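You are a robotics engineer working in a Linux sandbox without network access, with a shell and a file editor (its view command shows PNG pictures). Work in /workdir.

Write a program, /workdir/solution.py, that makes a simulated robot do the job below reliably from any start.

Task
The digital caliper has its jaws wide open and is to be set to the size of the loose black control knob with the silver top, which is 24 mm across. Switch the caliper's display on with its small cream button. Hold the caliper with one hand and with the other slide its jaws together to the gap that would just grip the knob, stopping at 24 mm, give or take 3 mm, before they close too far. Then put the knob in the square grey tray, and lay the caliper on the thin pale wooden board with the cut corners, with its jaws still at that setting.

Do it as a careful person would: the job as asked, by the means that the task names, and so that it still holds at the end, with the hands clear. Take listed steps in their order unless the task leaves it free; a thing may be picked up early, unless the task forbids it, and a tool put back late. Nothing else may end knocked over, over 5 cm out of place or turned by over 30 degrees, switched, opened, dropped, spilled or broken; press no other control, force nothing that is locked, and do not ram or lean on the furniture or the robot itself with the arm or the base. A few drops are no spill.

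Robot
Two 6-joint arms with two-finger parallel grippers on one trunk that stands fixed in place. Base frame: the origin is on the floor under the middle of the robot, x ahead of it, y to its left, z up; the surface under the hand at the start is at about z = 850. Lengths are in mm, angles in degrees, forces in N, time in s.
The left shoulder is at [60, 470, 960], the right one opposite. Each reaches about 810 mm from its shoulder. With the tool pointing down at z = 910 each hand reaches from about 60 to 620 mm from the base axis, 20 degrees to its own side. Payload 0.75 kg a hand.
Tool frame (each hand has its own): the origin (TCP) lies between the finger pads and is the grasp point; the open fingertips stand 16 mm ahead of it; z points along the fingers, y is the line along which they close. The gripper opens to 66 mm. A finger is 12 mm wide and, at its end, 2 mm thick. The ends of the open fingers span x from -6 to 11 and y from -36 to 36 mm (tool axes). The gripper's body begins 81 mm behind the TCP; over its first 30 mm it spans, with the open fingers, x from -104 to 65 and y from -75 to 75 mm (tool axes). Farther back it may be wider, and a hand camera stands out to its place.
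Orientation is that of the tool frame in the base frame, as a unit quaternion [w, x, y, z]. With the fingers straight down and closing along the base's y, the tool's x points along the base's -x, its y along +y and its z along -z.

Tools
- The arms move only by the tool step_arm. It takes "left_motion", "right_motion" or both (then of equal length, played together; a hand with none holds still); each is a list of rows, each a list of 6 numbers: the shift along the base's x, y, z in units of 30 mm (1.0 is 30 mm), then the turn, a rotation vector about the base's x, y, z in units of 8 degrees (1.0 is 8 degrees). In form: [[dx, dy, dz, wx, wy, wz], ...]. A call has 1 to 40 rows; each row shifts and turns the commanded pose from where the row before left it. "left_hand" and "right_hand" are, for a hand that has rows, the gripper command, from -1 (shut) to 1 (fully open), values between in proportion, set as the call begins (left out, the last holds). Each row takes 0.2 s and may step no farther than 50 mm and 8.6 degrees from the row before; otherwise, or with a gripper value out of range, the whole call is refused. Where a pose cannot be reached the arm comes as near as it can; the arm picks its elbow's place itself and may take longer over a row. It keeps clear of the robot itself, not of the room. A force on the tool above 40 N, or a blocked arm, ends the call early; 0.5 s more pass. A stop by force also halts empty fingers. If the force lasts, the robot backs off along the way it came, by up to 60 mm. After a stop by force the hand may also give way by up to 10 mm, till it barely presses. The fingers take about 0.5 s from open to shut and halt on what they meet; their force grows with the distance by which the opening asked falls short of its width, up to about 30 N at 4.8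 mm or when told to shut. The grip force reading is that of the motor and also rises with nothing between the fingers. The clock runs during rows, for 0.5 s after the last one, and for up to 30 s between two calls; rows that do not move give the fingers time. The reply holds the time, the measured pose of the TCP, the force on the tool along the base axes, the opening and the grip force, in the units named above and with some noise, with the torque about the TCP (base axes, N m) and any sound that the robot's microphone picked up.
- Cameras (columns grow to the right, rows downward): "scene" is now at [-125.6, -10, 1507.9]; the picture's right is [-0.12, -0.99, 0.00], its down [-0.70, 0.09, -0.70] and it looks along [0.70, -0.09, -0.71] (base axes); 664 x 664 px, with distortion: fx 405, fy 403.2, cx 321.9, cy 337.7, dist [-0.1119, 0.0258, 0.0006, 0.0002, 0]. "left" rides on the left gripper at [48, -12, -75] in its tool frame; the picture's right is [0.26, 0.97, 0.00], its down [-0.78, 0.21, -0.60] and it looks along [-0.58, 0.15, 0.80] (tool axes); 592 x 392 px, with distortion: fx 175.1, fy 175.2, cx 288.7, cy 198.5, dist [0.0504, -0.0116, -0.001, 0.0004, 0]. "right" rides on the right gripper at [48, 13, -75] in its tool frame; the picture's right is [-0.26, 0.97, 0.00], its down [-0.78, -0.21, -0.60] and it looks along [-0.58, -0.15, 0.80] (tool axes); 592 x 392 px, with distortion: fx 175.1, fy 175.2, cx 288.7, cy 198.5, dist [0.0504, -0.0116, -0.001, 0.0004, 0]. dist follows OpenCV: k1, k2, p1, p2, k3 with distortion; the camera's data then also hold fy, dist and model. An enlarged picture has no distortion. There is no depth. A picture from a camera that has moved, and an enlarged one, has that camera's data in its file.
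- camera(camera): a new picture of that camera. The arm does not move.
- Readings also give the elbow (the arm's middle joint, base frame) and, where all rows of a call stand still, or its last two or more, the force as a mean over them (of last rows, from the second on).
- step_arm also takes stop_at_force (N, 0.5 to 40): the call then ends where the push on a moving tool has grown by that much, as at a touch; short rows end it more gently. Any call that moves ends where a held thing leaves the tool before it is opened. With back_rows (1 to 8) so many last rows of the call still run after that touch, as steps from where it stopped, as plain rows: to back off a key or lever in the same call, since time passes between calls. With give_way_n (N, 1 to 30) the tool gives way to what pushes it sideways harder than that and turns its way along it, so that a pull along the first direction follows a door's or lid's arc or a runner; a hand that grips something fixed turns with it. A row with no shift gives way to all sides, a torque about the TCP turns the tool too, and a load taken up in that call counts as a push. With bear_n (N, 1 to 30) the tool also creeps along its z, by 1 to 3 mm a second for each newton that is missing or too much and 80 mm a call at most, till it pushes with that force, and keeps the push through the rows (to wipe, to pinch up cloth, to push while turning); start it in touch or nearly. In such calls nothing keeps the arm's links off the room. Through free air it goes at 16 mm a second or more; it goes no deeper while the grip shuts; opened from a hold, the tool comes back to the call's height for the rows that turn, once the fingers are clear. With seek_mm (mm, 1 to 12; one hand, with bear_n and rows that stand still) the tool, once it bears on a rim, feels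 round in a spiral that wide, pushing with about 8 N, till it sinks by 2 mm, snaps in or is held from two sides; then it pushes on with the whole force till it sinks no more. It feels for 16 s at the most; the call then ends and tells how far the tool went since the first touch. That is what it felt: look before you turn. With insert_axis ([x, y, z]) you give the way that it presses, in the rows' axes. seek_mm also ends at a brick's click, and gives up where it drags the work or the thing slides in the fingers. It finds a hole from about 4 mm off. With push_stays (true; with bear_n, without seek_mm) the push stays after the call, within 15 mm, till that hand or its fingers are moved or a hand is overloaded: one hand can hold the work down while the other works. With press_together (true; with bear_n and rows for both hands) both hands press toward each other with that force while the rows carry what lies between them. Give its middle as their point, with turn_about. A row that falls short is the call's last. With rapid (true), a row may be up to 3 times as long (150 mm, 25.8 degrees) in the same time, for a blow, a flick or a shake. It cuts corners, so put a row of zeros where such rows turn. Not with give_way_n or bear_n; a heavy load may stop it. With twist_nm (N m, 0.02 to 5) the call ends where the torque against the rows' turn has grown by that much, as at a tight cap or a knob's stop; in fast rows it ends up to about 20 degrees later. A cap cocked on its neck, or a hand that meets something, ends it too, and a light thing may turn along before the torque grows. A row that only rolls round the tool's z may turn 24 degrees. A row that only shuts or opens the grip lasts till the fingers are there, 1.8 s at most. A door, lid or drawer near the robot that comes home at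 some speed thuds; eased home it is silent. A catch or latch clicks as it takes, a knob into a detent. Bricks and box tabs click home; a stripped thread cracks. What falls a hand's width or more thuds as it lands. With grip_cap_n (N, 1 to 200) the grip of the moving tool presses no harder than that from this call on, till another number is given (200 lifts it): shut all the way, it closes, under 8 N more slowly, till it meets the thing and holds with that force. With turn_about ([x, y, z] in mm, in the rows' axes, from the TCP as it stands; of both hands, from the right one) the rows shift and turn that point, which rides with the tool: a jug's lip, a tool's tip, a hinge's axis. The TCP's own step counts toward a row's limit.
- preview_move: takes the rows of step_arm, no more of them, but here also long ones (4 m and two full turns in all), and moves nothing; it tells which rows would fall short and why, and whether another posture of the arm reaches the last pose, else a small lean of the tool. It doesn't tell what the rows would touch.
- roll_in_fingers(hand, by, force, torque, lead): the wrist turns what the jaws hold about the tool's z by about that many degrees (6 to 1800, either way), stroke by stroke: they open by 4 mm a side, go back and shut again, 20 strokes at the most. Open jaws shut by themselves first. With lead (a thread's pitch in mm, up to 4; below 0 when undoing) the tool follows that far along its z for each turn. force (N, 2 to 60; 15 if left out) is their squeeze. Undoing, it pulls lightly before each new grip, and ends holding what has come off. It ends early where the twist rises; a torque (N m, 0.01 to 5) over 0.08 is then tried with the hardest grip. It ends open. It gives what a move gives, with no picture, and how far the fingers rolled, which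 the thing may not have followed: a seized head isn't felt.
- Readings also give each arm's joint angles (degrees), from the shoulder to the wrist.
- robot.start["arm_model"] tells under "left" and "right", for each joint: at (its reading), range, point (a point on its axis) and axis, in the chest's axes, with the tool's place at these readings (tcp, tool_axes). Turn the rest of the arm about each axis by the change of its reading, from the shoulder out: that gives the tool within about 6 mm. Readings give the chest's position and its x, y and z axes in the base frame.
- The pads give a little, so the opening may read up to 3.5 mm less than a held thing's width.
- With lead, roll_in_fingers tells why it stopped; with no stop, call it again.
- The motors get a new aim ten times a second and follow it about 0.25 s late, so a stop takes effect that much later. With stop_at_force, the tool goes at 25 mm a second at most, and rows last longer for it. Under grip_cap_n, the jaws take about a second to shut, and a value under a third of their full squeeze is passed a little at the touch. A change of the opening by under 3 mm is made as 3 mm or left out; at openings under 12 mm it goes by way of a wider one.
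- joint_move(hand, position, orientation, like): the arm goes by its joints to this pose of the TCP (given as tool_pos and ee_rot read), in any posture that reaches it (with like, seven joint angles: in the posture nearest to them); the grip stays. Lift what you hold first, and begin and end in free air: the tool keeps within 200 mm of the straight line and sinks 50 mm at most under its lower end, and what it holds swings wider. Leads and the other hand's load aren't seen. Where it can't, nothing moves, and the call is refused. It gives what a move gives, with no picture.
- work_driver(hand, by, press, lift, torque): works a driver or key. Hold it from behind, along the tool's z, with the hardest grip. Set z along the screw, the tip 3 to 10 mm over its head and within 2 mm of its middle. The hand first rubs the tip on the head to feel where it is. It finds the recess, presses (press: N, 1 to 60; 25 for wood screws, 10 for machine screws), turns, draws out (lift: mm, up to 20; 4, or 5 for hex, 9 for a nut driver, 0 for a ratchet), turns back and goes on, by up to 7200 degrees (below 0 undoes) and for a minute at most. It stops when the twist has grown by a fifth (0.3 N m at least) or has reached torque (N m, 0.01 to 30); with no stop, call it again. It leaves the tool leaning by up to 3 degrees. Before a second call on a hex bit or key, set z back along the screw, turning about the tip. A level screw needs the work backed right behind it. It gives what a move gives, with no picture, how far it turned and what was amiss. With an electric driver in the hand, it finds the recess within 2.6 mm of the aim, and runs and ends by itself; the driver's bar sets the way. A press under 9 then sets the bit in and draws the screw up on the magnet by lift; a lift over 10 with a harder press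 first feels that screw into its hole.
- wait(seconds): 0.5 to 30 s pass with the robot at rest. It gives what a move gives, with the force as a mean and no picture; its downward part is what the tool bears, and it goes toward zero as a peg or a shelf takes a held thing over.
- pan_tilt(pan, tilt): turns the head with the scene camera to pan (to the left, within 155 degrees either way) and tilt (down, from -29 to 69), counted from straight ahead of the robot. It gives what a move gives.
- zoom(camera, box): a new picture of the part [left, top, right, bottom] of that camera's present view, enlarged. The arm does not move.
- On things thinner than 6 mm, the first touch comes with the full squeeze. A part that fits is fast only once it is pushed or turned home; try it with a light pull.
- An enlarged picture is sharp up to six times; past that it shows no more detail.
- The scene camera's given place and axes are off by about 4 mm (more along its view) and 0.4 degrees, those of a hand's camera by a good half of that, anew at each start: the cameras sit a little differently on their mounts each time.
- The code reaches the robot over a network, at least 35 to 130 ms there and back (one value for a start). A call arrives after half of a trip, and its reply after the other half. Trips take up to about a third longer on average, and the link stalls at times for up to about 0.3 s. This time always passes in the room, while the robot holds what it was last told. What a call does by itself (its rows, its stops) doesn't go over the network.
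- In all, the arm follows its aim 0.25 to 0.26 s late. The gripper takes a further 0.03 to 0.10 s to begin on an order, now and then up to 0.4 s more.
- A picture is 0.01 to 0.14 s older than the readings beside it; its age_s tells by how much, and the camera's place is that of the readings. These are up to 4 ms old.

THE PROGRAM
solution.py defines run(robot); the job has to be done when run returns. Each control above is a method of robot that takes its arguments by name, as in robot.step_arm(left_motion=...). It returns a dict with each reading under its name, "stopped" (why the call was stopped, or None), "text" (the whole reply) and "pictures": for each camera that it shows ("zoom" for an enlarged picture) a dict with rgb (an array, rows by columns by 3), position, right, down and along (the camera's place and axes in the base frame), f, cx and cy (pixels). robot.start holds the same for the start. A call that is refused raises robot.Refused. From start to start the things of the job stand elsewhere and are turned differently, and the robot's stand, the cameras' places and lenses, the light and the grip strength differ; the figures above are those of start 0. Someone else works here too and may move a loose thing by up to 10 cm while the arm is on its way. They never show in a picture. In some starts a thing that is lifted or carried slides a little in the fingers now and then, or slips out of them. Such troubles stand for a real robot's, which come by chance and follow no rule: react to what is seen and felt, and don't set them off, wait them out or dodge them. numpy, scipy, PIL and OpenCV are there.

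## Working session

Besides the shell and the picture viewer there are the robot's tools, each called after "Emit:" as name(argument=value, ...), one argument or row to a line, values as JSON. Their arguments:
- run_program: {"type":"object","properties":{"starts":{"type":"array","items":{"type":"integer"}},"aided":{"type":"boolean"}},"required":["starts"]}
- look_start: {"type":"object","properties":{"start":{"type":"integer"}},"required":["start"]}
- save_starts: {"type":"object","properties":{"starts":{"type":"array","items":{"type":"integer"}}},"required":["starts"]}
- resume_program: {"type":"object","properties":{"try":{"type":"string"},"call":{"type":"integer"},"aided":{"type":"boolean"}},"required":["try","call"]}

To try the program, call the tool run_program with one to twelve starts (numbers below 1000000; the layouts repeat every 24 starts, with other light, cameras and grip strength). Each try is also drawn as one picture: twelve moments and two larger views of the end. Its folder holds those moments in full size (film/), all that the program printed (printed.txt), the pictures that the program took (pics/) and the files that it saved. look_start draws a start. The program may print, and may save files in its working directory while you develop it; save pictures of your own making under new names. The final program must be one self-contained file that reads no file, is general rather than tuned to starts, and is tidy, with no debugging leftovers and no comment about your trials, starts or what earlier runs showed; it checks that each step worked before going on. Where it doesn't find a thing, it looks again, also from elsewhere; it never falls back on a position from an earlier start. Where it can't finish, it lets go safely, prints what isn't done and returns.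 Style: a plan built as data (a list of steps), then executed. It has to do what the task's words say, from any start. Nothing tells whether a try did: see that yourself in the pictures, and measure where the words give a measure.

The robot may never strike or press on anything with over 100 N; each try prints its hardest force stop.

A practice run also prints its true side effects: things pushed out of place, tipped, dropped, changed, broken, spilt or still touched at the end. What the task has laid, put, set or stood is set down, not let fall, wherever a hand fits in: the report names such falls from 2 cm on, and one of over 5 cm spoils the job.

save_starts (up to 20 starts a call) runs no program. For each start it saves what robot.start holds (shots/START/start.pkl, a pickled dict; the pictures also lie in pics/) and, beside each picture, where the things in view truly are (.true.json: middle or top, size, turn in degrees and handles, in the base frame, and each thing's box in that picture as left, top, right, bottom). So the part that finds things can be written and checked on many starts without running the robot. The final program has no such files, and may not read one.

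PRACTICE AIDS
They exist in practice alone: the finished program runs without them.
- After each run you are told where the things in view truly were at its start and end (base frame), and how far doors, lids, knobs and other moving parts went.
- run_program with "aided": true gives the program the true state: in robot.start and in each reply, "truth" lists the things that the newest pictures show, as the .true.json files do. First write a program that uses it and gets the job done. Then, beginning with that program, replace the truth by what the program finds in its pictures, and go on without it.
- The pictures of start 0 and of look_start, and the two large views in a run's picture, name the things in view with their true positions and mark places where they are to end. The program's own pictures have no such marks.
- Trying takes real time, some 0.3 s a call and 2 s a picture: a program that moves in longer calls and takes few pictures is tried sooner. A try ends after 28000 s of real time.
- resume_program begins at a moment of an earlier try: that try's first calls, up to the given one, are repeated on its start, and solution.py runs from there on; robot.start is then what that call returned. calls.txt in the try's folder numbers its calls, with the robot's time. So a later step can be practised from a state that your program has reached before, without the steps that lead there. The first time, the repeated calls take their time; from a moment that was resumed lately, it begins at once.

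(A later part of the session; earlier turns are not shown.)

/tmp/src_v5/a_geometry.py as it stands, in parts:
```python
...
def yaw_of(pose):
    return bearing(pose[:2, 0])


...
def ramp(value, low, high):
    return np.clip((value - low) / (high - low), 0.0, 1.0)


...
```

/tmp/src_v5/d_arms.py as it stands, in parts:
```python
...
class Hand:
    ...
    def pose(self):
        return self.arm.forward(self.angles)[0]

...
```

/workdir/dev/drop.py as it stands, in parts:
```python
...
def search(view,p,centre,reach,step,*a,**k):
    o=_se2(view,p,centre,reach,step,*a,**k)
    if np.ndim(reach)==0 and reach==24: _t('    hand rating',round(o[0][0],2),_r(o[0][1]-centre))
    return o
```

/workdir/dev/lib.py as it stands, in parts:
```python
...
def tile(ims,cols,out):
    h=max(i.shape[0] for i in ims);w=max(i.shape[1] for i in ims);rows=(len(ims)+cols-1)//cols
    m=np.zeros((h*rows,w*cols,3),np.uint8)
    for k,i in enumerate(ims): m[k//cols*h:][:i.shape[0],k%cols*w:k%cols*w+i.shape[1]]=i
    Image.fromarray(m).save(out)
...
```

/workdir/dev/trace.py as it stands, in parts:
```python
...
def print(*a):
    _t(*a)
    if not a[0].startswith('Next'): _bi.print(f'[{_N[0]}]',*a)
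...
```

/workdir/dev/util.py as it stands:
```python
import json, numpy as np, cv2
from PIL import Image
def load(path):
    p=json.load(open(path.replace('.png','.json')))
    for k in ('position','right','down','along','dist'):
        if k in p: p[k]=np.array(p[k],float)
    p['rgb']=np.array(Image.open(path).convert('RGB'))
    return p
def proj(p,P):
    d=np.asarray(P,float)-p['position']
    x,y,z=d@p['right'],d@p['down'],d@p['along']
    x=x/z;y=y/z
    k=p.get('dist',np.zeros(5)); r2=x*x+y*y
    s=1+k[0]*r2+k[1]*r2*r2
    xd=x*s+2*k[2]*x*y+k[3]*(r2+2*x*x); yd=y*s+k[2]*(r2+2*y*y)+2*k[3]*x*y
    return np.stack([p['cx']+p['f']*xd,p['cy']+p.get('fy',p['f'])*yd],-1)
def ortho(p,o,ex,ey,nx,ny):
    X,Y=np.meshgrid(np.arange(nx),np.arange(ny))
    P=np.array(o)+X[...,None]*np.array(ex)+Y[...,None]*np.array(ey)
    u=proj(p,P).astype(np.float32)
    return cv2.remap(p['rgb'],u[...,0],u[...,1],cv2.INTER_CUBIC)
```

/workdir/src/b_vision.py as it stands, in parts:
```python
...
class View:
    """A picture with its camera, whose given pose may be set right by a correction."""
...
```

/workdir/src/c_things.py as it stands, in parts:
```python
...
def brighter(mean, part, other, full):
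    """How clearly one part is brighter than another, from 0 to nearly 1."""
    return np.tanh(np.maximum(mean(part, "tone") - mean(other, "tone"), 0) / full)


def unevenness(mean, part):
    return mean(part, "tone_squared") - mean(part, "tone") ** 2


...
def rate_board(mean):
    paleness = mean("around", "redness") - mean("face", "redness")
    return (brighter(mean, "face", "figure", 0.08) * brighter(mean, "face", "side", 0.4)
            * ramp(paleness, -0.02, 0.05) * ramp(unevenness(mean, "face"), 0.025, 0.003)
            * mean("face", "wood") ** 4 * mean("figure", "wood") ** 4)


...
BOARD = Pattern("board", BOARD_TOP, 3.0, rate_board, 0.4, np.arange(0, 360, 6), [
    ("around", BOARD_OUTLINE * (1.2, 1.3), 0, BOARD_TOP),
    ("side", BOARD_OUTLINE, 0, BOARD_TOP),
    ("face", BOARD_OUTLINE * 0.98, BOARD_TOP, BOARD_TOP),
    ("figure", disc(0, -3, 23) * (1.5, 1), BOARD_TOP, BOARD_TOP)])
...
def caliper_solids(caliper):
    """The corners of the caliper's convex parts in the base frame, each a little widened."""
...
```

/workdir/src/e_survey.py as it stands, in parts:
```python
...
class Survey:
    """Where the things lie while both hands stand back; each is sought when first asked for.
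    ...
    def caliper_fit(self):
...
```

```bash
cd /workdir; cat src/a_geometry.py src/b_vision.py src/c_things.py
```

```text
"""Switch a digital caliper on, set it to the size of a knob, and put both away.

The head camera finds the things on the bench. Each hand then fits a model of the thing to
its own camera's picture, which tells where its fingertips truly are, and closes in on that.
Lengths are in mm and angles in degrees; a pose is a 4 x 4 matrix in the base frame.
"""
from collections import Counter
from dataclasses import dataclass, replace
from functools import cache, cached_property
from itertools import dropwhile, pairwise, product
from typing import Callable, Optional

import cv2
import numpy as np
from scipy.spatial.transform import Rotation

BENCH_Z = 850.0
TARGET_GAP = 24.0


class Retry(Exception):
    """A step did not come off and is to be begun again."""


# ---------------------------------------------------------------- geometry

def make_pose(position=(0, 0, 0), turn=(0, 0, 0)):
    """The pose at a position, turned by a rotation vector."""
    pose = np.eye(4)
    pose[:3, :3] = cv2.Rodrigues(np.radians(np.asarray(turn, float)))[0]
    pose[:3, 3] = position
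    return pose


def flat_pose(xy, yaw, height=0.0):
    """The pose of a thing that lies level at a height over the bench."""
    return make_pose((xy[0], xy[1], BENCH_Z + height), (0, 0, yaw))


def raised(pose, height):
    return make_pose((0, 0, height)) @ pose


def carried(pose, points):
    """Points of a frame, in the frame that its pose is given in."""
    return np.asarray(points, float) @ pose[:3, :3].T + pose[:3, 3]


def twist(start, goal):
    """The shift and the rotation vector that take one pose to another."""
    turn = Rotation.from_matrix(goal[:3, :3] @ start[:3, :3].T).as_rotvec(degrees=True)
    return np.r_[goal[:3, 3] - start[:3, 3], turn]


def distance(pose, other):
    return float(np.linalg.norm(pose[:3, 3] - other[:3, 3]))


def bearing(vector):
    return float(np.degrees(np.arctan2(vector[1], vector[0])))


def yaw_of(pose):
    return bearing(pose[:2, 0])


def levelled(pose, height=0.0):
    return flat_pose(pose[:2, 3], yaw_of(pose), height)


def wrapped(angle):
    return (angle + 180.0) % 360.0 - 180.0


def ramp(value, low, high):
    return np.clip((value - low) / (high - low), 0.0, 1.0)


def box(x0, x1, y0, y1):
    return np.array([(x0, y0), (x1, y0), (x1, y1), (x0, y1)], float)


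def disc(x, y, radius, corners=16):
    angles = np.arange(corners) * 2 * np.pi / corners
    return np.c_[x + radius * np.cos(angles), y + radius * np.sin(angles)]


def at_height(outline, height):
    return np.c_[outline, np.full(len(outline), height)]


def depth_inside(outline, pose, point):
    """How far a point lies within the outline of a thing at a pose; below 0 if outside."""
    x, y, _ = carried(np.linalg.inv(pose), point)
    return cv2.pointPolygonTest(np.float32(outline), (x, y), True)


# ---------------------------------------------------------------- pictures

class View:
    """A picture with its camera, whose given pose may be set right by a correction."""

    def __init__(self, picture, camera, correction=np.eye(4)):
        self.camera, self.correction = camera, correction
        self.rgb = picture["rgb"].astype(np.float32)
        self.eye = carried(correction, picture["position"])
        self.axes = [picture["right"], picture["down"], picture["along"]] @ correction[:3, :3].T
        self.focal = np.array([picture["f"], picture.get("fy", picture["f"])])
        self.middle = np.array([picture["cx"], picture["cy"]])
        self.distortion = picture.get("dist", np.zeros(5))
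        self.size = np.array(self.rgb.shape[1::-1])

    def enlarged(self, robot, point, radius):
        """A new picture of the part of this view that lies within radius of a point."""
        half = self.focal[0] * radius / np.linalg.norm(point - self.eye)
        half = np.minimum(max(half, self.size[0] / 12) * self.size / self.size[0], self.size / 2)
        middle = np.clip(self.project(point), half, self.size - half)
        box_ = [int(edge) for edge in (*(middle - half), *(middle + half))]
        return View(robot.zoom(camera=self.camera, box=box_)["pictures"]["zoom"],
                    self.camera, self.correction)

    def project(self, points):
        """The pixels of points; those out of the lens's field fall far outside the picture."""
        local = (np.asarray(points, float) - self.eye) @ self.axes.T
        depth = np.maximum(local[..., 2], 1.0)
        x, y = local[..., 0] / depth, local[..., 1] / depth
        k1, k2, p1, p2, _ = self.distortion
        r2 = np.minimum(x * x + y * y, 4.5)
        gain = 1 + k1 * r2 + k2 * r2 * r2
        bent = np.stack([x * gain + 2 * p1 * x * y + p2 * (r2 + 2 * x * x),
                         y * gain + p1 * (r2 + 2 * y * y) + 2 * p2 * x * y], -1)
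        return self.middle + self.focal * bent

    def shows(self, pixels, border=2):
        return np.all((pixels > border) & (pixels < self.size - 1 - border), axis=-1)

    def sample(self, layer, pixels):
        """A layer's values at a table of pixels, 0 outside the picture."""
        pixels = np.clip(pixels, -1e4, 1e4).astype(np.float32)
        return cv2.remap(self.layers[layer], pixels[..., 0], pixels[..., 1], cv2.INTER_LINEAR)

    @cached_property
    def layers(self):
        """Brightness and kinds of surface, all judged against the bench's wood."""
        rgb = cv2.GaussianBlur(self.rgb, (0, 0), 0.6)
        light = rgb @ np.float32([0.4, 0.4, 0.2])
        warmth = np.log((rgb[..., 0] + 10) / (rgb[..., 2] + 10))
        bench = (warmth > 0.25) & (light > np.percentile(light, 60))
        if bench.sum() < 100:
            bench = light >= np.percentile(light, 90)
        light = light / max(np.median(light[bench]), 1.0)
        warm = ramp(warmth - np.median(warmth[bench]), -0.42, -0.22)
        tone = np.log(light + 0.05)
        redness = np.log((rgb[..., 0] + 10) / (rgb[..., 1] + 10))
        layers = {"light": light, "tone": tone, "tone_squared": tone ** 2,
                  "wood": warm * ramp(light, 0.28, 0.42),
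                  "grey": (1 - warm) * ramp(light, 0.36, 0.56),
                  "black": ramp(light, 0.32, 0.2),
                  "redness": np.clip(redness - np.median(redness[bench]), -0.06, 0.06)}
        return {name: layer.astype(np.float32) for name, layer in layers.items()}


@dataclass
class Pattern:
    """How a thing looks from above: solids (part, outline, bottom, top) in painting order,
    and a rating made from the means of a view's layers over those parts. A thing that may
    fall over has a second pattern for that, and a check that it stands."""
    name: str
    height: float
    grain: float
    rate: Callable
    enough: float
    yaws: np.ndarray
    solids: list
    toppled: Optional["Pattern"] = None
    stands: Callable = lambda view, pose: True


def paint(pattern, yaw, lean, step):
    """Masks of the pattern's parts, as seen from a camera that stands off by lean per mm up."""
    size = int(max(np.hypot(*outline.T).max() + np.hypot(*lean) * abs(pattern.height - bottom)
                   for _, outline, bottom, _ in pattern.solids) / step) + 2
    turn = make_pose(turn=(0, 0, yaw))[:2, :2]
    masks = {}
    for name, outline, bottom, top in pattern.solids:
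        corners = np.vstack([outline @ turn.T + lean * (pattern.height - z)
                             for z in (bottom, top)])
        fine = np.zeros((8 * size + 4,) * 2, np.uint8)
        hull = cv2.convexHull(np.round((corners / step + size) * 4 + 1.5).astype(np.int32))
        cv2.fillConvexPoly(fine, hull, 1)
        cover = cv2.resize(fine.astype(np.float32), None, fx=0.25, fy=0.25,
                           interpolation=cv2.INTER_AREA)
        for other in masks:
            masks[other] *= 1 - cover
        masks[name] = masks.get(name, 0) + cover
    return {name: mask / max(mask.sum(), 1e-6) for name, mask in masks.items()}


def uncovered(view, solids, pixels):
    """1 for the pixels that no solid hides, else 0; the solids are given by their corners."""
    mask = np.ones(view.size[::-1], np.float32)
    for corners in solids:
        cv2.fillConvexPoly(mask, cv2.convexHull(np.int32(view.project(corners).round())), 0)
    return cv2.remap(mask, np.float32(pixels), None, cv2.INTER_NEAREST, borderValue=1)


def search(view, pattern, centre, reach, step, hidden=(), yaws=None, count=1):
    """The best places of a pattern within reach of centre, each as (rating, xy, yaw).
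    What lies behind the hidden solids doesn't count."""
    z = BENCH_Z + pattern.height
    lean = (view.eye[:2] - centre) / (view.eye[2] - z)
    rim = int(max(np.hypot(*solid[1].T).max() for solid in pattern.solids) / step) + 2
    nx, ny = (np.broadcast_to(reach, 2) / step).astype(int) + rim
    x, y = np.meshgrid(centre[0] + step * np.arange(-nx, nx + 1),
                       centre[1] + step * np.arange(-ny, ny + 1))
    pixels = view.project(np.dstack([x, y, np.full_like(x, z)]))
    shown = uncovered(view, hidden, pixels)
    plan = {name: view.sample(name, pixels) * shown for name in view.layers} | {"shown": shown}
    yaws = pattern.yaws if yaws is None else yaws
    inner = np.s_[rim:-rim, rim:-rim]
    best, best_yaw = np.zeros(x[inner].shape), np.zeros(x[inner].shape)
    for yaw in yaws:
        masks = paint(pattern, yaw, lean, step)
        total = cache(lambda part, layer: cv2.filter2D(plan[layer], -1, masks[part])[inner])
        rating = pattern.rate(
            lambda part, layer: total(part, layer) / np.maximum(total(part, "shown"), 0.2))
        best_yaw[rating > best] = yaw
        best = np.maximum(best, rating)
    places = []
    for _ in range(count):
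        at = np.unravel_index(best.argmax(), best.shape)
        xy = np.array([x[inner][at], y[inner][at]])
        places.append((float(best[at]), xy, float(best_yaw[at])))
        best[np.hypot(x[inner] - xy[0], y[inner] - xy[1]) < rim * step] = 0
    return places


@dataclass
class Fit:
    """A model's pose as a camera sees it, and how well the picture bears that out."""
    pose: np.ndarray
    gap: float = 0.0
    matched: int = 0
    support: float = 0.0

    def place(self, grip):
        """The pose of a hand whose grip is given in the frame of the part that slides."""
        return self.pose @ make_pose((self.gap, 0, 0)) @ grip

    def with_gap(self, gap):
        """This fit at another gap, the part that slides staying where it is."""
        return replace(self, pose=self.pose @ make_pose((self.gap - gap, 0, 0)), gap=gap)


@dataclass
class Model:
    """The edges of a thing. outline(eye, gap) gives their visible points, their tangents,
    and how far each moves along x with the gap. A fit must match enough of these points;
    that of a round thing tells nothing about its turn."""
    name: str
    outline: Callable
    enough: int
    is_round: bool = False

    def shows_in(self, fit):
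        return fit.support >= 0.5 and fit.matched >= self.enough


def match_edges(view, points, tangents, reach):
    """For each point of an edge the nearest step from dark on its left to bright on its right:
    the point's pixel, the edge's normal, the step's distance along it, a weight, and whether
    the point lies in the open, that is in the picture and not behind something black."""
    pixels = view.project(points)
    along = view.project(points + 0.1 * tangents) - pixels
    normals = along[:, ::-1] * (-1, 1) / (np.linalg.norm(along, axis=1, keepdims=True) + 1e-9)
    offsets = np.arange(-reach - 1, reach + 1.1, 0.5)
    probes = pixels[:, None] + offsets[:, None] * normals[:, None]
    light = view.sample("light", probes)
    slope = np.gradient(light, 0.5, axis=1) * view.shows(probes)
    peak = (slope * np.exp(-0.5 * (offsets / reach) ** 2))[:, 1:-1].argmax(axis=1) + 1
    before, top, after = (slope[np.arange(len(peak)), peak + k] for k in (-1, 0, 1))
    vertex = 0.5 * (before - after) / np.minimum(before - 2 * top + after, -1e-9)
    weights = ramp(top, 0.02, 0.06) * (top >= before) * (top >= after)
    in_the_open = view.shows(pixels) & (light[:, np.abs(offsets) <= 3].max(axis=1) > 0.35)
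    return pixels, normals, offsets[peak] + 0.5 * np.clip(vertex, -1, 1), weights, in_the_open


def fit_edges(view, model, guess, pivot, spread, reaches):
    """Shift and turn a model from a guess until its edges lie on those of the picture.

    spread is the doubt in (shift, turn about pivot, gap) before the fit, and reaches are the
    distances in pixels at which edges are sought, from coarse to fine."""
    to_pivot, from_pivot = make_pose(pivot), make_pose(-np.asarray(pivot, float))
    stiffness = np.diag(1.0 / np.repeat(spread, (3, 3, 1)) ** 2)

    def posed(change):
        return guess.pose @ to_pivot @ make_pose(change[:3], change[3:6]) @ from_pivot

    change = np.zeros(7)
    for reach in np.repeat(reaches, 2):
        now = posed(change)
        eye = carried(np.linalg.inv(now), view.eye)
        points, tangents, slides = model.outline(eye, guess.gap + change[6])
        pixels, normals, offsets, weights, in_the_open = match_edges(
            view, carried(now, points), tangents @ now[:3, :3].T, reach)
        columns = []
        for nudge in 0.01 * np.eye(7):
            moved = carried(posed(change + nudge), points + np.outer(slides, (nudge[6], 0, 0)))
            columns.append(((view.project(moved) - pixels) * normals).sum(axis=1) / 0.01)
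        jacobian, update, scale = np.array(columns).T, np.zeros(7), reach / 4
        for _ in range(5):
            misses = offsets - jacobian @ update
            trust = weights / (1 + (misses / scale) ** 2) ** 2 / (2 * scale) ** 2
            normal = jacobian.T @ (jacobian * trust[:, None]) + stiffness
            update = np.linalg.solve(normal, jacobian.T @ (trust * offsets) - stiffness @ change)
        change += update
    matched = int(((weights > 0.3) & (np.abs(misses) < 0.4 * reaches[-1]) & in_the_open).sum())
    return Fit(posed(change), guess.gap + change[6], matched, matched / max(in_the_open.sum(), 1))


# ---------------------------------------------------------------- the things

# The caliper's frame: the origin lies under the middle of the beam at the fixed jaw's face,
# x runs to the tail and the jaws point along -y. The slider's frame lies the gap further on.
FIXED_JAW = np.array([(0, 12), (-8, 22), (-10, -8), (-4, -47), (0, -47), (0, -11)], float)
MOVING_JAW = np.array([(0, -17), (0, -47), (4, -47), (15.5, -17)], float)
SCALE = box(1.9, 212.8, -6.6, 6.6)
TAIL_CAP = box(214.4, 220.6, -8.8, 8.8)
CASE = box(1.5, 62.5, -14, 14)
DISPLAY = box(7.8, 43.8, -6, 8)
BEAM_TOP, CASE_TOP = 3.8, 13.0
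CREAM_BUTTON = np.array([33.8, -10.2, 14.0])
CALIPER_MIDDLE = np.array([105.0, -12.5, 0.0])
CALIPER_BALANCE = np.array([75.0, -3.0, 0.0])
CALIPER_OUTLINE = np.array([(-8, 22), (-10, -8), (-4, -47), (75, -47), (221, -9), (221, 9)], float)

BOARD_HALF = np.array([(76, 0), (75, 6), (55, 41), (50, 47), (42, 49.5), (-62, 45.5),
                       (-71, 41), (-75, 33)])
BOARD_OUTLINE = np.vstack([BOARD_HALF, BOARD_HALF[::-1] * (1, -1)])
BOARD_TOP, KNOB_TOP, TRAY_TOP, TRAY_FLOOR = 8.0, 14.0, 25.0, 4.0
TRAY_RIM, TRAY_WALL = box(-56, 56, -51, 51), 5.0
KNOB_FOOT = disc(0, 0, 12)


def brighter(mean, part, other, full):
    """How clearly one part is brighter than another, from 0 to nearly 1."""
    return np.tanh(np.maximum(mean(part, "tone") - mean(other, "tone"), 0) / full)


def unevenness(mean, part):
    return mean(part, "tone_squared") - mean(part, "tone") ** 2


def rate_slider(mean):
    return (brighter(mean, "display", "case", 0.6) * brighter(mean, "around", "case", 0.8)
            * brighter(mean, "around", "jaw", 0.6) * mean("around", "wood")
            * mean("scale", "grey") * mean("display", "grey"))


def rate_knob(mean):
    return (brighter(mean, "top", "body", 0.6) * brighter(mean, "around", "body", 0.7)
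            * mean("top", "grey"))


def rate_toppled_knob(mean):
    return (brighter(mean, "around", "body", 0.45) * ramp(mean("body", "black"), -0.4, 0.45)
            * ramp(unevenness(mean, "around"), 0.2, 0.08))


def knob_stands(view, pose):
    return fit_edges(view, KNOB_MODEL, Fit(pose), (0, 0, 7), (3, 0.1, 0.5), (5, 3)).matched >= 30


def rate_tray(mean):
    return (mean("around", "wood") * (1 - mean("inside", "wood")) ** 2
            * ramp(mean("inside", "light"), 0.25, 0.4))


def rate_board(mean):
    paleness = mean("around", "redness") - mean("face", "redness")
    return (brighter(mean, "face", "figure", 0.08) * brighter(mean, "face", "side", 0.4)
            * ramp(paleness, -0.02, 0.05) * ramp(unevenness(mean, "face"), 0.025, 0.003)
            * mean("face", "wood") ** 4 * mean("figure", "wood") ** 4)


SLIDER = Pattern("caliper", CASE_TOP, 2.5, rate_slider, 0.25, np.arange(0, 360, 8), [
    ("around", box(-14, 78, -54, 22), 0, 0),
    ("beam", box(-14, 78, -8, 8), 0, BEAM_TOP),
    ("scale", box(-14, 78, -6, 6), BEAM_TOP, BEAM_TOP),
    ("jaw", MOVING_JAW, 0, BEAM_TOP),
    ("case", CASE, 0, CASE_TOP),
    ("display", DISPLAY, CASE_TOP, CASE_TOP)])
TOPPLED_KNOB = Pattern("knob", 12, 1.5, rate_toppled_knob, 0.6, np.zeros(1), [
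    ("around", disc(0, 0, 22), 0, 12),
    ("fringe", disc(0, 0, 13.5), 0, 14),
    ("body", disc(0, 0, 10), 2, 12)])
KNOB = Pattern("knob", KNOB_TOP, 1.5, rate_knob, 0.15, np.zeros(1), [
    ("around", disc(0, 0, 19), 0, KNOB_TOP),
    ("body", KNOB_FOOT, 0, 3),
    ("body", disc(0, 0, 9.5), 0, KNOB_TOP),
    ("top", disc(0, 0, 6.7), KNOB_TOP, KNOB_TOP)], TOPPLED_KNOB, knob_stands)
TRAY = Pattern("tray", TRAY_TOP, 4.0, rate_tray, 0.65, np.arange(0, 180, 10), [
    ("around", TRAY_RIM * 1.2, 0, TRAY_TOP),
    ("wall", TRAY_RIM, 0, TRAY_TOP),
    ("inside", TRAY_RIM, TRAY_TOP, TRAY_TOP)])
BOARD = Pattern("board", BOARD_TOP, 3.0, rate_board, 0.4, np.arange(0, 360, 6), [
    ("around", BOARD_OUTLINE * (1.2, 1.3), 0, BOARD_TOP),
    ("side", BOARD_OUTLINE, 0, BOARD_TOP),
    ("face", BOARD_OUTLINE * 0.98, BOARD_TOP, BOARD_TOP),
    ("figure", disc(0, -3, 23) * (1.5, 1), BOARD_TOP, BOARD_TOP)])


def edge_table(chain, top, bottom=None, slides=0, closed=False, spacing=2.5):
    """Rows (x, y, tangent x, tangent y, top, bottom, slides) along an anticlockwise outline:
    that of a black solid, or with no bottom that of a bright patch on black."""
    chain = np.asarray(chain, float)
    if bottom is None:
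        chain, bottom = chain[::-1], top
    rows = []
    for start, end in zip(chain, np.roll(chain, -1, axis=0) if closed else chain[1:]):
        length = np.linalg.norm(end - start)
        count = max(1, int(length / spacing))
        rows += [(*(start + (end - start) * (k + 0.5) / count), *((end - start) / length),
                  top, bottom, slides) for k in range(count)]
    return np.array(rows)


def outline_from(table, eye, gap):
    """The table's edges as seen from eye: a wall that faces the eye ends at its foot."""
    xy = table[:, :2] + np.outer(table[:, 6], (gap, 0))
    faces_eye = ((eye[:2] - xy) * table[:, [3, 2]] * (1, -1)).sum(axis=1) > 0
    points = np.c_[xy, np.where(faces_eye, table[:, 5], table[:, 4])]
    return points, np.c_[table[:, 2:4], np.zeros(len(table))], table[:, 6]


CALIPER_EDGES = np.vstack([
    edge_table(SCALE, BEAM_TOP, closed=True),
    edge_table([(4, -7.8), (210, -7.8)], BEAM_TOP, 0, spacing=5),
    edge_table([(210, 7.8), (4, 7.8)], BEAM_TOP, 0, spacing=5),
    edge_table(FIXED_JAW, 3.4, 0),
    edge_table(TAIL_CAP, 5.5, 0),
    edge_table(MOVING_JAW, 3.4, 0, slides=1),
    edge_table(DISPLAY, CASE_TOP, slides=1, closed=True, spacing=2),
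    edge_table(disc(*CREAM_BUTTON[:2], 3.15, 12), 13.7, slides=1, closed=True)])
KNOB_EDGES = np.vstack([
    edge_table(disc(0, 0, 6.8, 32), KNOB_TOP, closed=True),
    edge_table(disc(0, 0, 11.9, 32), 2.5, 0, closed=True)])


def passes_through(points, eye, low, high):
    """Whether the sight line from each point to the eye runs through a box."""
    sight = eye - points + 1e-9
    near, far = np.sort([(low - points) / sight, (high - points) / sight], axis=0)
    return np.maximum(near.max(axis=1), 0) < far.min(axis=1)


def caliper_outline(eye, gap):
    points, tangents, slides = outline_from(CALIPER_EDGES, eye, gap)
    seen = ~passes_through(points, eye, (gap, -15, -1), (gap + 64, 15, CASE_TOP - 0.5))
    return points[seen], tangents[seen], slides[seen]


def knob_outline(eye, gap):
    points, tangents, slides = outline_from(KNOB_EDGES, eye, gap)
    seen = ~passes_through(points, eye, (-8, -8, 0), (8, 8, KNOB_TOP - 0.5))
    return points[seen], tangents[seen], slides[seen]


CALIPER_MODEL = Model("caliper", caliper_outline, enough=70)
KNOB_MODEL = Model("knob", knob_outline, enough=22, is_round=True)


def finger_model(width):
    """The model of both fingertips' outlines in the tool frame, at an opening."""
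    outline = np.array([(14.15, 12.5, -10), (8.7, 1.9, 16), (8.7, 0, 16), (-1, 0, 16),
                        (-6, 0, -10)]) + (0, width / 2, 0)
    points, tangents = [], []
    for side, (corner, count) in product((1, -1), ((0, 14), (2, 6), (3, 14))):
        start, end = outline[corner:corner + 2] * (1, side, 1)
        points += list(np.linspace(start, end, count + 2)[1:-1])
        tangents += [side * (end - start) / np.linalg.norm(end - start)] * count
    edges = np.array(points), np.array(tangents), np.zeros(len(points))
    return Model("fingers", lambda eye, gap: edges, enough=30)


def gauge(view, caliper, gaps):
    """Of several gaps the one at which the edges across the caliper's beam show best."""
    def evidence(fit):
        eye = carried(np.linalg.inv(fit.pose), view.eye)
        points, tangents, slides = caliper_outline(eye, fit.gap)
        across = (slides == 0) & (np.abs(tangents[:, 0]) < 0.7)
        _, _, offsets, weights, _ = match_edges(view, carried(fit.pose, points[across]),
                                                tangents[across] @ fit.pose[:3, :3].T, 3)
        return np.sum(weights / (1 + (offsets / 1.5) ** 2))

    return max((caliper.with_gap(gap) for gap in gaps), key=evidence)


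def display_contrast(view, caliper):
    """How much darker than its ground the figures on the caliper's display are, from 0 to 1."""
    x, y = np.meshgrid(np.arange(10, 42, 0.5), np.arange(-4, 6.1, 0.5))
    points = np.dstack([x + caliper.gap, y, np.full_like(x, CASE_TOP)])
    light = view.sample("light", view.project(carried(caliper.pose, points)))
    return 1 - np.percentile(light, 10) / np.percentile(light, 90)


def caliper_solids(caliper):
    """The corners of the caliper's convex parts in the base frame, each a little widened."""
    parts = ((FIXED_JAW, BEAM_TOP), (box(0, 221, -9, 9), BEAM_TOP),
             (MOVING_JAW + (caliper.gap, 0), BEAM_TOP),
             (box(0, 63, -20, 14) + (caliper.gap, 0), CASE_TOP))
    widened = [((outline[:, None] + disc(0, 0, 4, 8)).reshape(-1, 2), top)
               for outline, top in parts]
    return [carried(caliper.pose, np.vstack([at_height(outline, 0), at_height(outline, top)]))
            for outline, top in widened]
```

```bash
cd /workdir; cat src/d_arms.py; ls runs/028_start1031/pics | sed -n 1,1p; ls runs/028_start1031/pics | grep png | awk -F_ '$1>=128 && $1<=200' | tr '\n' ' '; cat dev/lib.py
```

```text
# ---------------------------------------------------------------- arms and hands

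JOINTS = [0, 1, 3, 4, 5, 6]
ROW_UNITS = np.repeat((30.0, 8.0), 3)
STILL_ROW = [0.0] * 6
SINK_STEP = 1.5
SINKING_FRICTION = 5.0  # N that the joints' friction adds to the force read on the way down
FULL_OPENING = 66.0
FINGER_PAD = np.array([3.8, 0.0, 10.0])
FINGER_EDGES = np.array([(8.7, 0.0, 16.0), (-1.0, 0.0, 16.0)])
JOINT_DOUBT = np.array([1.0, 1.0, 1.5, 3.0, 3.0, 3.0])
SIGHT_DOUBT = np.array([4.0, 4.0, 2.0, 1.0, 1.0, 1.0])


def hand_pose(xy, height, heading, lean, aligned=FINGER_PAD):
    """A hand that points down, with its camera toward heading and leaning that way. The tool
    point aligned stands over xy, and the lowest edge of the fingertips is at height."""
    pose = (make_pose(turn=(0, 0, heading)) @ make_pose(turn=(180, 0, 0))
            @ make_pose(turn=(0, -lean, 0)))
    pose[:3, 3] = np.r_[xy - carried(pose, aligned)[:2],
                        height - carried(pose, FINGER_EDGES)[:, 2].min()]
    return pose


class Arm:
    """The kinematics of one arm."""

    def __init__(self, model, chest):
        self.points = np.array(model["point"])[JOINTS] + chest
        self.axes = np.array(model["axis"])[JOINTS]
        self.first_angles = np.array(model["at"])[JOINTS]
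        self.shoulder = self.points[1]
        self.tool = make_pose(np.add(model["tcp"], chest),
                              Rotation.from_matrix(np.transpose(model["tool_axes"]))
                              .as_rotvec(degrees=True))
        self.low, self.high = np.array(model["range"])[JOINTS].T
        self.low[[2, 4]] = 15, 5  # neither the elbow nor the wrist may come straight

    def forward(self, angles, frame=np.eye(4)):
        """The pose of the tool or of a frame on it, and its twist for a degree of each joint."""
        pose, points, axes = np.eye(4), [], []
        for point, axis, turn in zip(self.points, self.axes, angles - self.first_angles):
            points.append(carried(pose, point))
            axes.append(pose[:3, :3] @ axis)
            pose = pose @ make_pose(point, axis * turn) @ make_pose(-point)
        pose = pose @ self.tool @ frame
        return pose, np.c_[np.radians(np.cross(axes, pose[:3, 3] - points)), axes].T

    def inverse(self, pose, angles):
        """The joint angles for a pose, sought from nearby ones; None if there are none."""
        for _ in range(12):
            reached, jacobian = self.forward(angles)
            change = np.linalg.lstsq(jacobian, twist(reached, pose), rcond=None)[0]
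            angles = angles + np.clip(change, -20, 20)
            if np.abs(change).max() < 0.2:
                return angles
        return None

    def play(self, pose):
        """The lead that overcomes each joint's friction; the shoulder's grows with its load."""
        reach = np.linalg.norm(pose[:2, 3] - self.shoulder[:2])
        return np.array([0.11, 0.55 + reach / 850, 0.35, 0.12, 0.2, 0.15])

    def glide(self, start, goal, step):
        """Poses along a straight line. They turn the way round that the wrist can roll."""
        toward = [bearing(self.shoulder - pose[:3, 3]) for pose in (start, goal)]
        swing = (wrapped(yaw_of(goal) - toward[1]) - wrapped(yaw_of(start) - toward[0])
                 + wrapped(toward[1] - toward[0]))
        tilt = twist(start, make_pose(turn=(0, 0, -swing)) @ goal)[3:]
        count = int(max(distance(start, goal), 3.5 * np.hypot(swing, np.linalg.norm(tilt))) / step)
        poses = []
        for share in np.linspace(0, 1, count + 2)[1:]:
            pose = make_pose(turn=(0, 0, share * swing)) @ make_pose(turn=share * tilt) @ start
            pose[:3, 3] = (1 - share) * start[:3, 3] + share * goal[:3, 3]
            poses.append(pose)
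        return poses

    def route(self, angles, stops, step, margin=0.0):
        """Joint angles along straight lines through stops; None if they near their limits."""
        route = [angles]
        for start, goal in pairwise([self.forward(angles)[0], *stops]):
            for pose in self.glide(start, goal, step):
                angles = self.inverse(pose, angles)
                if angles is None or min(*(angles - self.low), *(self.high - angles)) < margin:
                    return None
                route.append(angles)
        return np.array(route)


class Hand:
    """One arm with its gripper and camera. The joints are soft and have friction, so each is
    aimed ahead of its goal by its play and by a bias that is learnt from the readings. Each
    also stands off from its reading by an offset, which is learnt from the hand's pictures."""

    def __init__(self, robot, readings, side):
        self.robot, self.readings, self.side = robot, readings, side
        self.arm = Arm(readings["arm_model"][side], readings["chest position"])
        self.rest = hand_pose((300, 0.94 * self.arm.shoulder[1]), BENCH_Z + 195, 180, 0)
        self.lookout = hand_pose((400, 0.3 * self.arm.shoulder[1]), BENCH_Z + 170, 180, -10)
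        self.aim = self.read_pose
        self.bias, self.offsets = np.zeros(6), np.zeros(6)
        self.camera_shift = np.zeros(3)
        self.gripped_at = None

    def reading(self, name):
        return self.readings[f"{self.side}_{name}"]

    @property
    def read_pose(self):
        turn = Rotation.from_quat(np.roll(self.reading("ee_rot"), -1))
        return make_pose(self.reading("tool_pos"), turn.as_rotvec(degrees=True))

    @property
    def angles(self):
        angles = np.array(self.reading("joint angles"))[JOINTS]
        exact = self.arm.inverse(self.read_pose, angles)
        return (angles if exact is None else exact) + self.offsets

    @property
    def pose(self):
        return self.arm.forward(self.angles)[0]

    def calibrate(self, seen, known):
        """Learn the offsets from how the hand's camera sees a known pose.
        Gives the correction that this makes to what the camera has seen."""
        angles, before, change = self.angles, self.pose, np.zeros(6)
        for _ in range(3):
            pose, jacobian = self.arm.forward(angles + change, np.linalg.inv(before) @ seen)
            gain = (jacobian * JOINT_DOUBT ** 2).T
            change = gain @ np.linalg.solve(jacobian @ gain + np.diag(SIGHT_DOUBT ** 2),
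                                            twist(pose, known) + jacobian @ change)
        self.offsets += change
        return self.pose @ np.linalg.inv(before)

    def can_reach(self, *stops):
        return self.arm.route(self.angles, stops, step=80, margin=15) is not None

    def halt(self, reason):
        """After a stop the robot aims at the pose that the tool has got to."""
        self.aim, self.bias = self.read_pose, np.zeros(6)
        raise Retry(reason)

    def send(self, rows, **options):
        self.readings.update(self.robot.step_arm(**{f"{self.side}_motion": rows}, **options))
        if self.readings["stopped"]:
            self.halt(self.readings["stopped"])

    def follow(self, aims):
        rows = []
        for start, goal in pairwise([self.aim, *aims]):
            row = twist(start, goal) / ROW_UNITS
            parts = int(max(np.linalg.norm(row[:3]) / 1.5, np.linalg.norm(row[3:]))) + 1
            rows += [(row / parts).tolist()] * parts
        for first in range(0, len(rows), 38):
            self.send(rows[first:first + 38] + [STILL_ROW] * 2)
        self.aim = aims[-1]

    def nudge(self, shift):
        """Go on a little in the direction of the last move."""
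        self.follow([make_pose(shift) @ self.aim])

    def move(self, goal, step=22.0):
        """Go along a straight line, by step in each row."""
        route = self.arm.route(self.angles, [goal], step)
        if route is None:
            raise Retry(f"the {self.side} hand cannot get there")
        ways = np.sign(np.diff(route, axis=0)) * (np.ptp(route, axis=0) > 0.08)
        plays = np.linspace(self.arm.play(self.pose), self.arm.play(goal), len(route))
        aimed = route + self.bias + plays * np.vstack([ways[0], ways])
        self.follow([self.arm.forward(angles - self.offsets)[0] for angles in aimed])
        if distance(self.pose, goal) > 45:
            self.halt(f"the {self.side} hand fell short")
        self.learn_bias(aimed[-1], ways[-1], self.angles - route[0])

    def learn_bias(self, aimed, ways, went):
        """A joint that went its way trails its aim by its whole play, any other by less."""
        lead, play = aimed - self.angles, self.arm.play(self.pose)
        self.bias = np.where(went * ways > 0.2, lead - play * ways,
                             np.clip(self.bias, lead - play, lead + play))

    def travel(self, goal):
        """Go slowly and in short legs, which keeps the tool close to its line."""
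        for stop in self.arm.glide(self.pose, goal, 90):
            self.move(stop, step=12)

    def sink(self, goal):
        """Aim a little lower, and sideways toward the upright line through a goal."""
        self.nudge((*0.7 * twist(self.pose, goal)[:2], -SINK_STEP))

    def descend(self, goal, above, below, push):
        """Go down from above a pose to below it, in small steps that don't swing about the way.
        Ends early, and says so, if the tool bears on something with that push."""
        self.move(raised(goal, min(self.pose[2, 3] - goal[2, 3] - 4, above)), step=6)
        friction = max(self.reading("force")[2], SINKING_FRICTION)
        for _ in range(40):
            height = self.pose[2, 3]
            if height < goal[2, 3] - below + SINK_STEP / 2:
                break
            self.sink(goal)
            if self.reading("force")[2] > friction + push and height - self.pose[2, 3] < 1:
                return True
        return False

    def come_down(self, goal):
        self.descend(goal, above=6, below=0, push=5)
        if self.pose[2, 3] > goal[2, 3] + 4:
            raise Retry(f"something is in the {self.side} hand's way")

    def touch_down(self, goal, doubt, push=3.5):
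        """Go down to a pose whose height is in doubt, until the tool bears on something."""
        if not self.descend(goal, above=doubt + 3, below=doubt + 8, push=push):
            raise Retry(f"the {self.side} hand felt nothing under it")

    def ease_off(self):
        """Stay in place without pressing."""
        self.follow([self.arm.forward(self.angles + self.bias - self.offsets)[0]])

    def open_to(self, width):
        self.send([STILL_ROW], **{f"{self.side}_hand": 2 * width / FULL_OPENING - 1})

    def grip(self, width):
        self.open_to(0)
        self.gripped_at = self.pose
        if not 0.55 * width < self.reading("width") < width + 5:
            raise Retry(f"the {self.side} hand missed its grip")

    def let_go(self):
        self.open_to(min(max(self.reading("width"), 20) + 18, FULL_OPENING))
        self.gripped_at = None
        self.move(raised(self.pose, 35), step=8)

    def put_back(self):
        """Let go of what the hand has gripped; if it is in the air, where it was taken."""
        origin = self.gripped_at
        if self.reading("width") > 8 and self.pose[2, 3] > origin[2, 3] + 12:
            self.gripped_at = self.pose
            self.travel(raised(origin, self.pose[2, 3] - origin[2, 3]))
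            self.touch_down(origin, doubt=8)
        self.let_go()

    def stand_back(self):
        if distance(self.pose, self.rest) > 45:
            if self.pose[2, 3] < BENCH_Z + 80:
                self.move(raised(self.pose, 50))
            self.move(self.rest, step=30)
        if self.reading("width") < FULL_OPENING - 3:
            self.open_to(FULL_OPENING)

    def look(self):
        """A picture, with the camera's place set right by where it shows the fingers."""
        picture = self.robot.camera(camera=self.side)["pictures"][self.side]
        pose, from_reading = self.pose, np.linalg.inv(self.read_pose)
        if self.reading("width") > FULL_OPENING - 3:
            model = finger_model(self.reading("width"))
            fingers = fit_edges(View(picture, self.side, pose @ from_reading), model, Fit(pose),
                                FINGER_EDGES[0], (3, 0.1, 0.01), (14, 10, 6, 4, 2))
            if fingers.matched >= model.enough:
                self.camera_shift = carried(np.linalg.inv(fingers.pose), pose[:3, 3])
        return View(picture, self.side, pose @ make_pose(self.camera_shift) @ from_reading)
000_left.json
133_scene.png 134_zoom.png 135_zoom.png 136_zoom.png 137_zoom.png 141_right.png 145_right.png 173_scene.png 174_zoom.png 175_zoom.png 176_zoom.png 177_zoom.png 178_zoom.png 180_zoom.png 181_zoom.png 182_zoom.png 184_left.png 185_zoom.png 187_zoom.png 188_zoom.png 189_zoom.png 192_right.png 193_zoom.png 195_zoom.png 196_zoom.png 197_zoom.png 199_scene.png 200_zoom.png import glob,sys,json,pickle,time
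sys.path.insert(0,'/workdir/dev')
from util import load
from PIL import Image
for _f in sorted(glob.glob('/workdir/src/[a-y]_*.py')): exec(compile(open(_f).read(),_f,'exec'),globals())
def truth(s):
    T={}
    for c in ['scene','left','right']:
        for t in json.load(open(f'/workdir/shots/{s%24}/pics/000_{c}.true.json'))['things']:
            if 'centre' in t: T.setdefault(t['name'],t)
    return T
def draw(view,model,fit,sc=1):
    im=cv2.resize(view.rgb.astype(np.uint8),None,fx=sc,fy=sc,interpolation=cv2.INTER_CUBIC)
    P,Tn,_=model.outline(carried(np.linalg.inv(fit.pose),view.eye),fit.gap)
    px,n,o,w,op=match_edges(view,carried(fit.pose,P),Tn@fit.pose[:3,:3].T,2)
    for a,oo,ww,p in zip(px,o,w,op):
        if abs(a).max()<3000: cv2.circle(im,tuple(int(v) for v in ((a+.5)*sc-.5).round()),1,(0,255,0) if abs(oo)<.8 and ww>.3 and p else (255,0,255) if p else (0,128,255),-1)
    return im
def tile(ims,cols,out):
    h=max(i.shape[0] for i in ims);w=max(i.shape[1] for i in ims);rows=(len(ims)+cols-1)//cols
    m=np.zeros((h*rows,w*cols,3),np.uint8)
    for k,i in enumerate(ims): m[k//cols*h:][:i.shape[0],k%cols*w:k%cols*w+i.shape[1]]=i
    Image.fromarray(m).save(out)
import os,re
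def looks(run):
    """(call, side, view, pose, width, sights) for each hand look of a run"""
    L=pickle.load(open(f'{run}/log.pkl','rb'))
    files={h:[f for f in sorted(glob.glob(f'{run}/pics/*_{h}.png')) if not os.path.basename(f).startswith('000')] for h in('left','right')}
    out=[]
    for e in L:
        if e[0]=='look':
            f=files[e[2]].pop(0)
            out.append(dict(call=e[1],side=e[2],file=f,shift=e[5],pose=e[3],width=e[4],sights=[]))
        elif e[0]=='sight' and out: out[-1]['sights'].append(e[2:])
    return out
def vw(l): return View(load(l['file']),l['side'],l['shift'] if np.ndim(l['shift'])==2 else make_pose(l['shift']))
```

```bash
cd /workdir; cat > /tmp/v.py <<'E'
import sys; sys.path.insert(0,'/workdir/dev')
from lib import *
d='runs/028_start1031/pics/'
fs=['173_scene','137_zoom','177_zoom','178_zoom','180_zoom','182_zoom']
tile([np.array(Image.open(d+f+'.png').convert('RGB').resize((560,560))) for f in fs],3,'/tmp/v.png')
E
python3 /tmp/v.py; sed -n 170,200p runs/028_start1031/calls.txt | cut -c1-150
```

```text
170 320.5 s zoom
171 325.5 s zoom
172 327.2 s zoom
173 328.9 s zoom
174 330.6 s zoom
175 332.2 s zoom
176 336.6 s step_arm
177 336.6 s camera
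178 341.7 s zoom
179 343.3 s zoom
180 345.0 s zoom
181 346.6 s zoom
182 351.5 s step_arm
183 355.7 s step_arm
184 355.7 s camera
185 360.8 s zoom
186 362.5 s zoom
187 364.0 s zoom
188 365.7 s zoom
189 370.6 s step_arm
190 370.6 s camera
191 375.1 s zoom
192 377.0 s zoom
193 377.6 s zoom
194 382.6 s zoom
195 384.2 s zoom
196 385.8 s zoom
197 387.4 s zoom
198 389.0 s zoom
199 393.4 s step_arm
200 393.5 s camera
```

View /tmp/v.png

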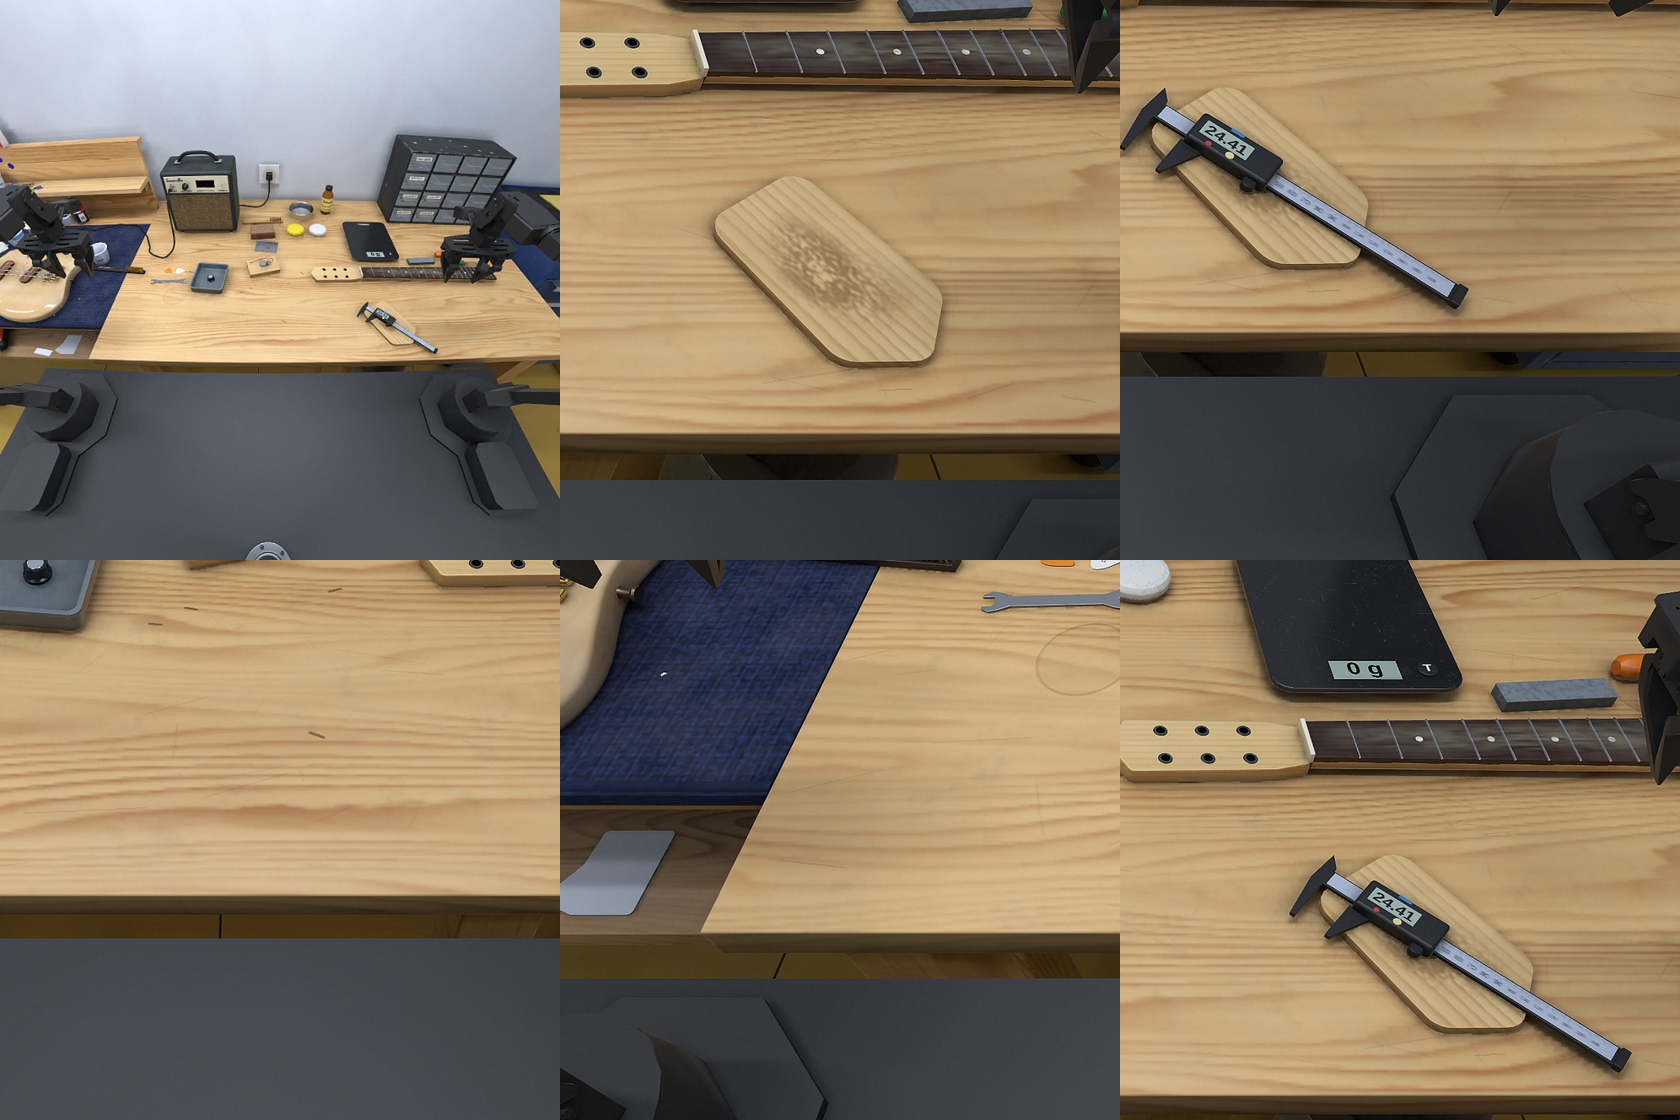

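```bash
cd /workdir; cat > /tmp/b.py <<'E'
import sys; sys.path.insert(0,'/workdir/dev')
from lib import *
import lib
class Fake:
    def __init__(s,files): s.files=list(files)
    def camera(s,camera): return {'pictures':{'scene':load(s.files.pop(0))}}
    def zoom(s,camera,box): return {'pictures':{'zoom':load(s.files.pop(0))}}
d='runs/028_start1031/pics/'
sv=Survey(Fake([d+f+'.png' for f in ['133_scene','134_zoom','135_zoom','136_zoom','137_zoom']]),[],{})
sv.caliper; sv.knob; sv.tray; b=sv.board
print('board',b[:3,3],yaw_of(b))
sv2=Survey(Fake([d+f+'.png' for f in ['173_scene','174_zoom']]),[],{})
hid=caliper_solids(sv2.caliper_fit)
print(sv2.caliper_fit.pose[:3,3],yaw_of(sv2.caliper_fit.pose))
def parts(mean):
    paleness = mean("around", "redness") - mean("face", "redness")
    return dict(fig=brighter(mean, "face", "figure", 0.08), side=brighter(mean, "face", "side", 0.4),pale=ramp(paleness, -0.02, 0.05),even=ramp(unevenness(mean, "face"), 0.025, 0.003),fw=mean("face", "wood") ** 4,gw=mean("figure", "wood") ** 4)
for f,h in (('137_zoom',()),('182_zoom',hid),('177_zoom',hid)):
    v=View(load(d+f+'.png'),'scene')
    r,xy,yaw=search(v,BOARD,b[:2,3],6,1.5,h,yaws=yaw_of(b)+np.arange(-6,7,2))[0]
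    print(f,r,xy,yaw)
    out={}
    def spy(mean):
        out.update({k:float(x[x.shape[0]//2,x.shape[1]//2]) for k,x in parts(mean).items()}); return rate_board(mean)
    search(v,replace(BOARD,rate=spy),b[:2,3],6,1.5,h,yaws=[yaw_of(b)])
    print({k:round(x,2) for k,x in out.items()})
E
python3 /tmp/b.py
```

```text
board [ 308.2 -339.   850. ] -147.99999999999997
[ 370.65207283 -281.21758042  850.84248756] -133.32015709203185
137_zoom 0.5853244662284851 [ 308.2 -339. ] -147.99999999999997
{'fig': 0.93, 'side': 0.78, 'pale': 0.85, 'even': 0.95, 'fw': 1.0, 'gw': 1.0}
182_zoom 0.08178482949733734 [ 306.7 -339. ] -147.99999999999997
{'fig': 0.89, 'side': 0.82, 'pale': 0.89, 'even': 0.92, 'fw': 1.0, 'gw': 0.09}
177_zoom 0.10122809559106827 [ 306.7 -339. ] -147.99999999999997
{'fig': 0.95, 'side': 0.82, 'pale': 0.9, 'even': 0.91, 'fw': 1.0, 'gw': 0.1}
```

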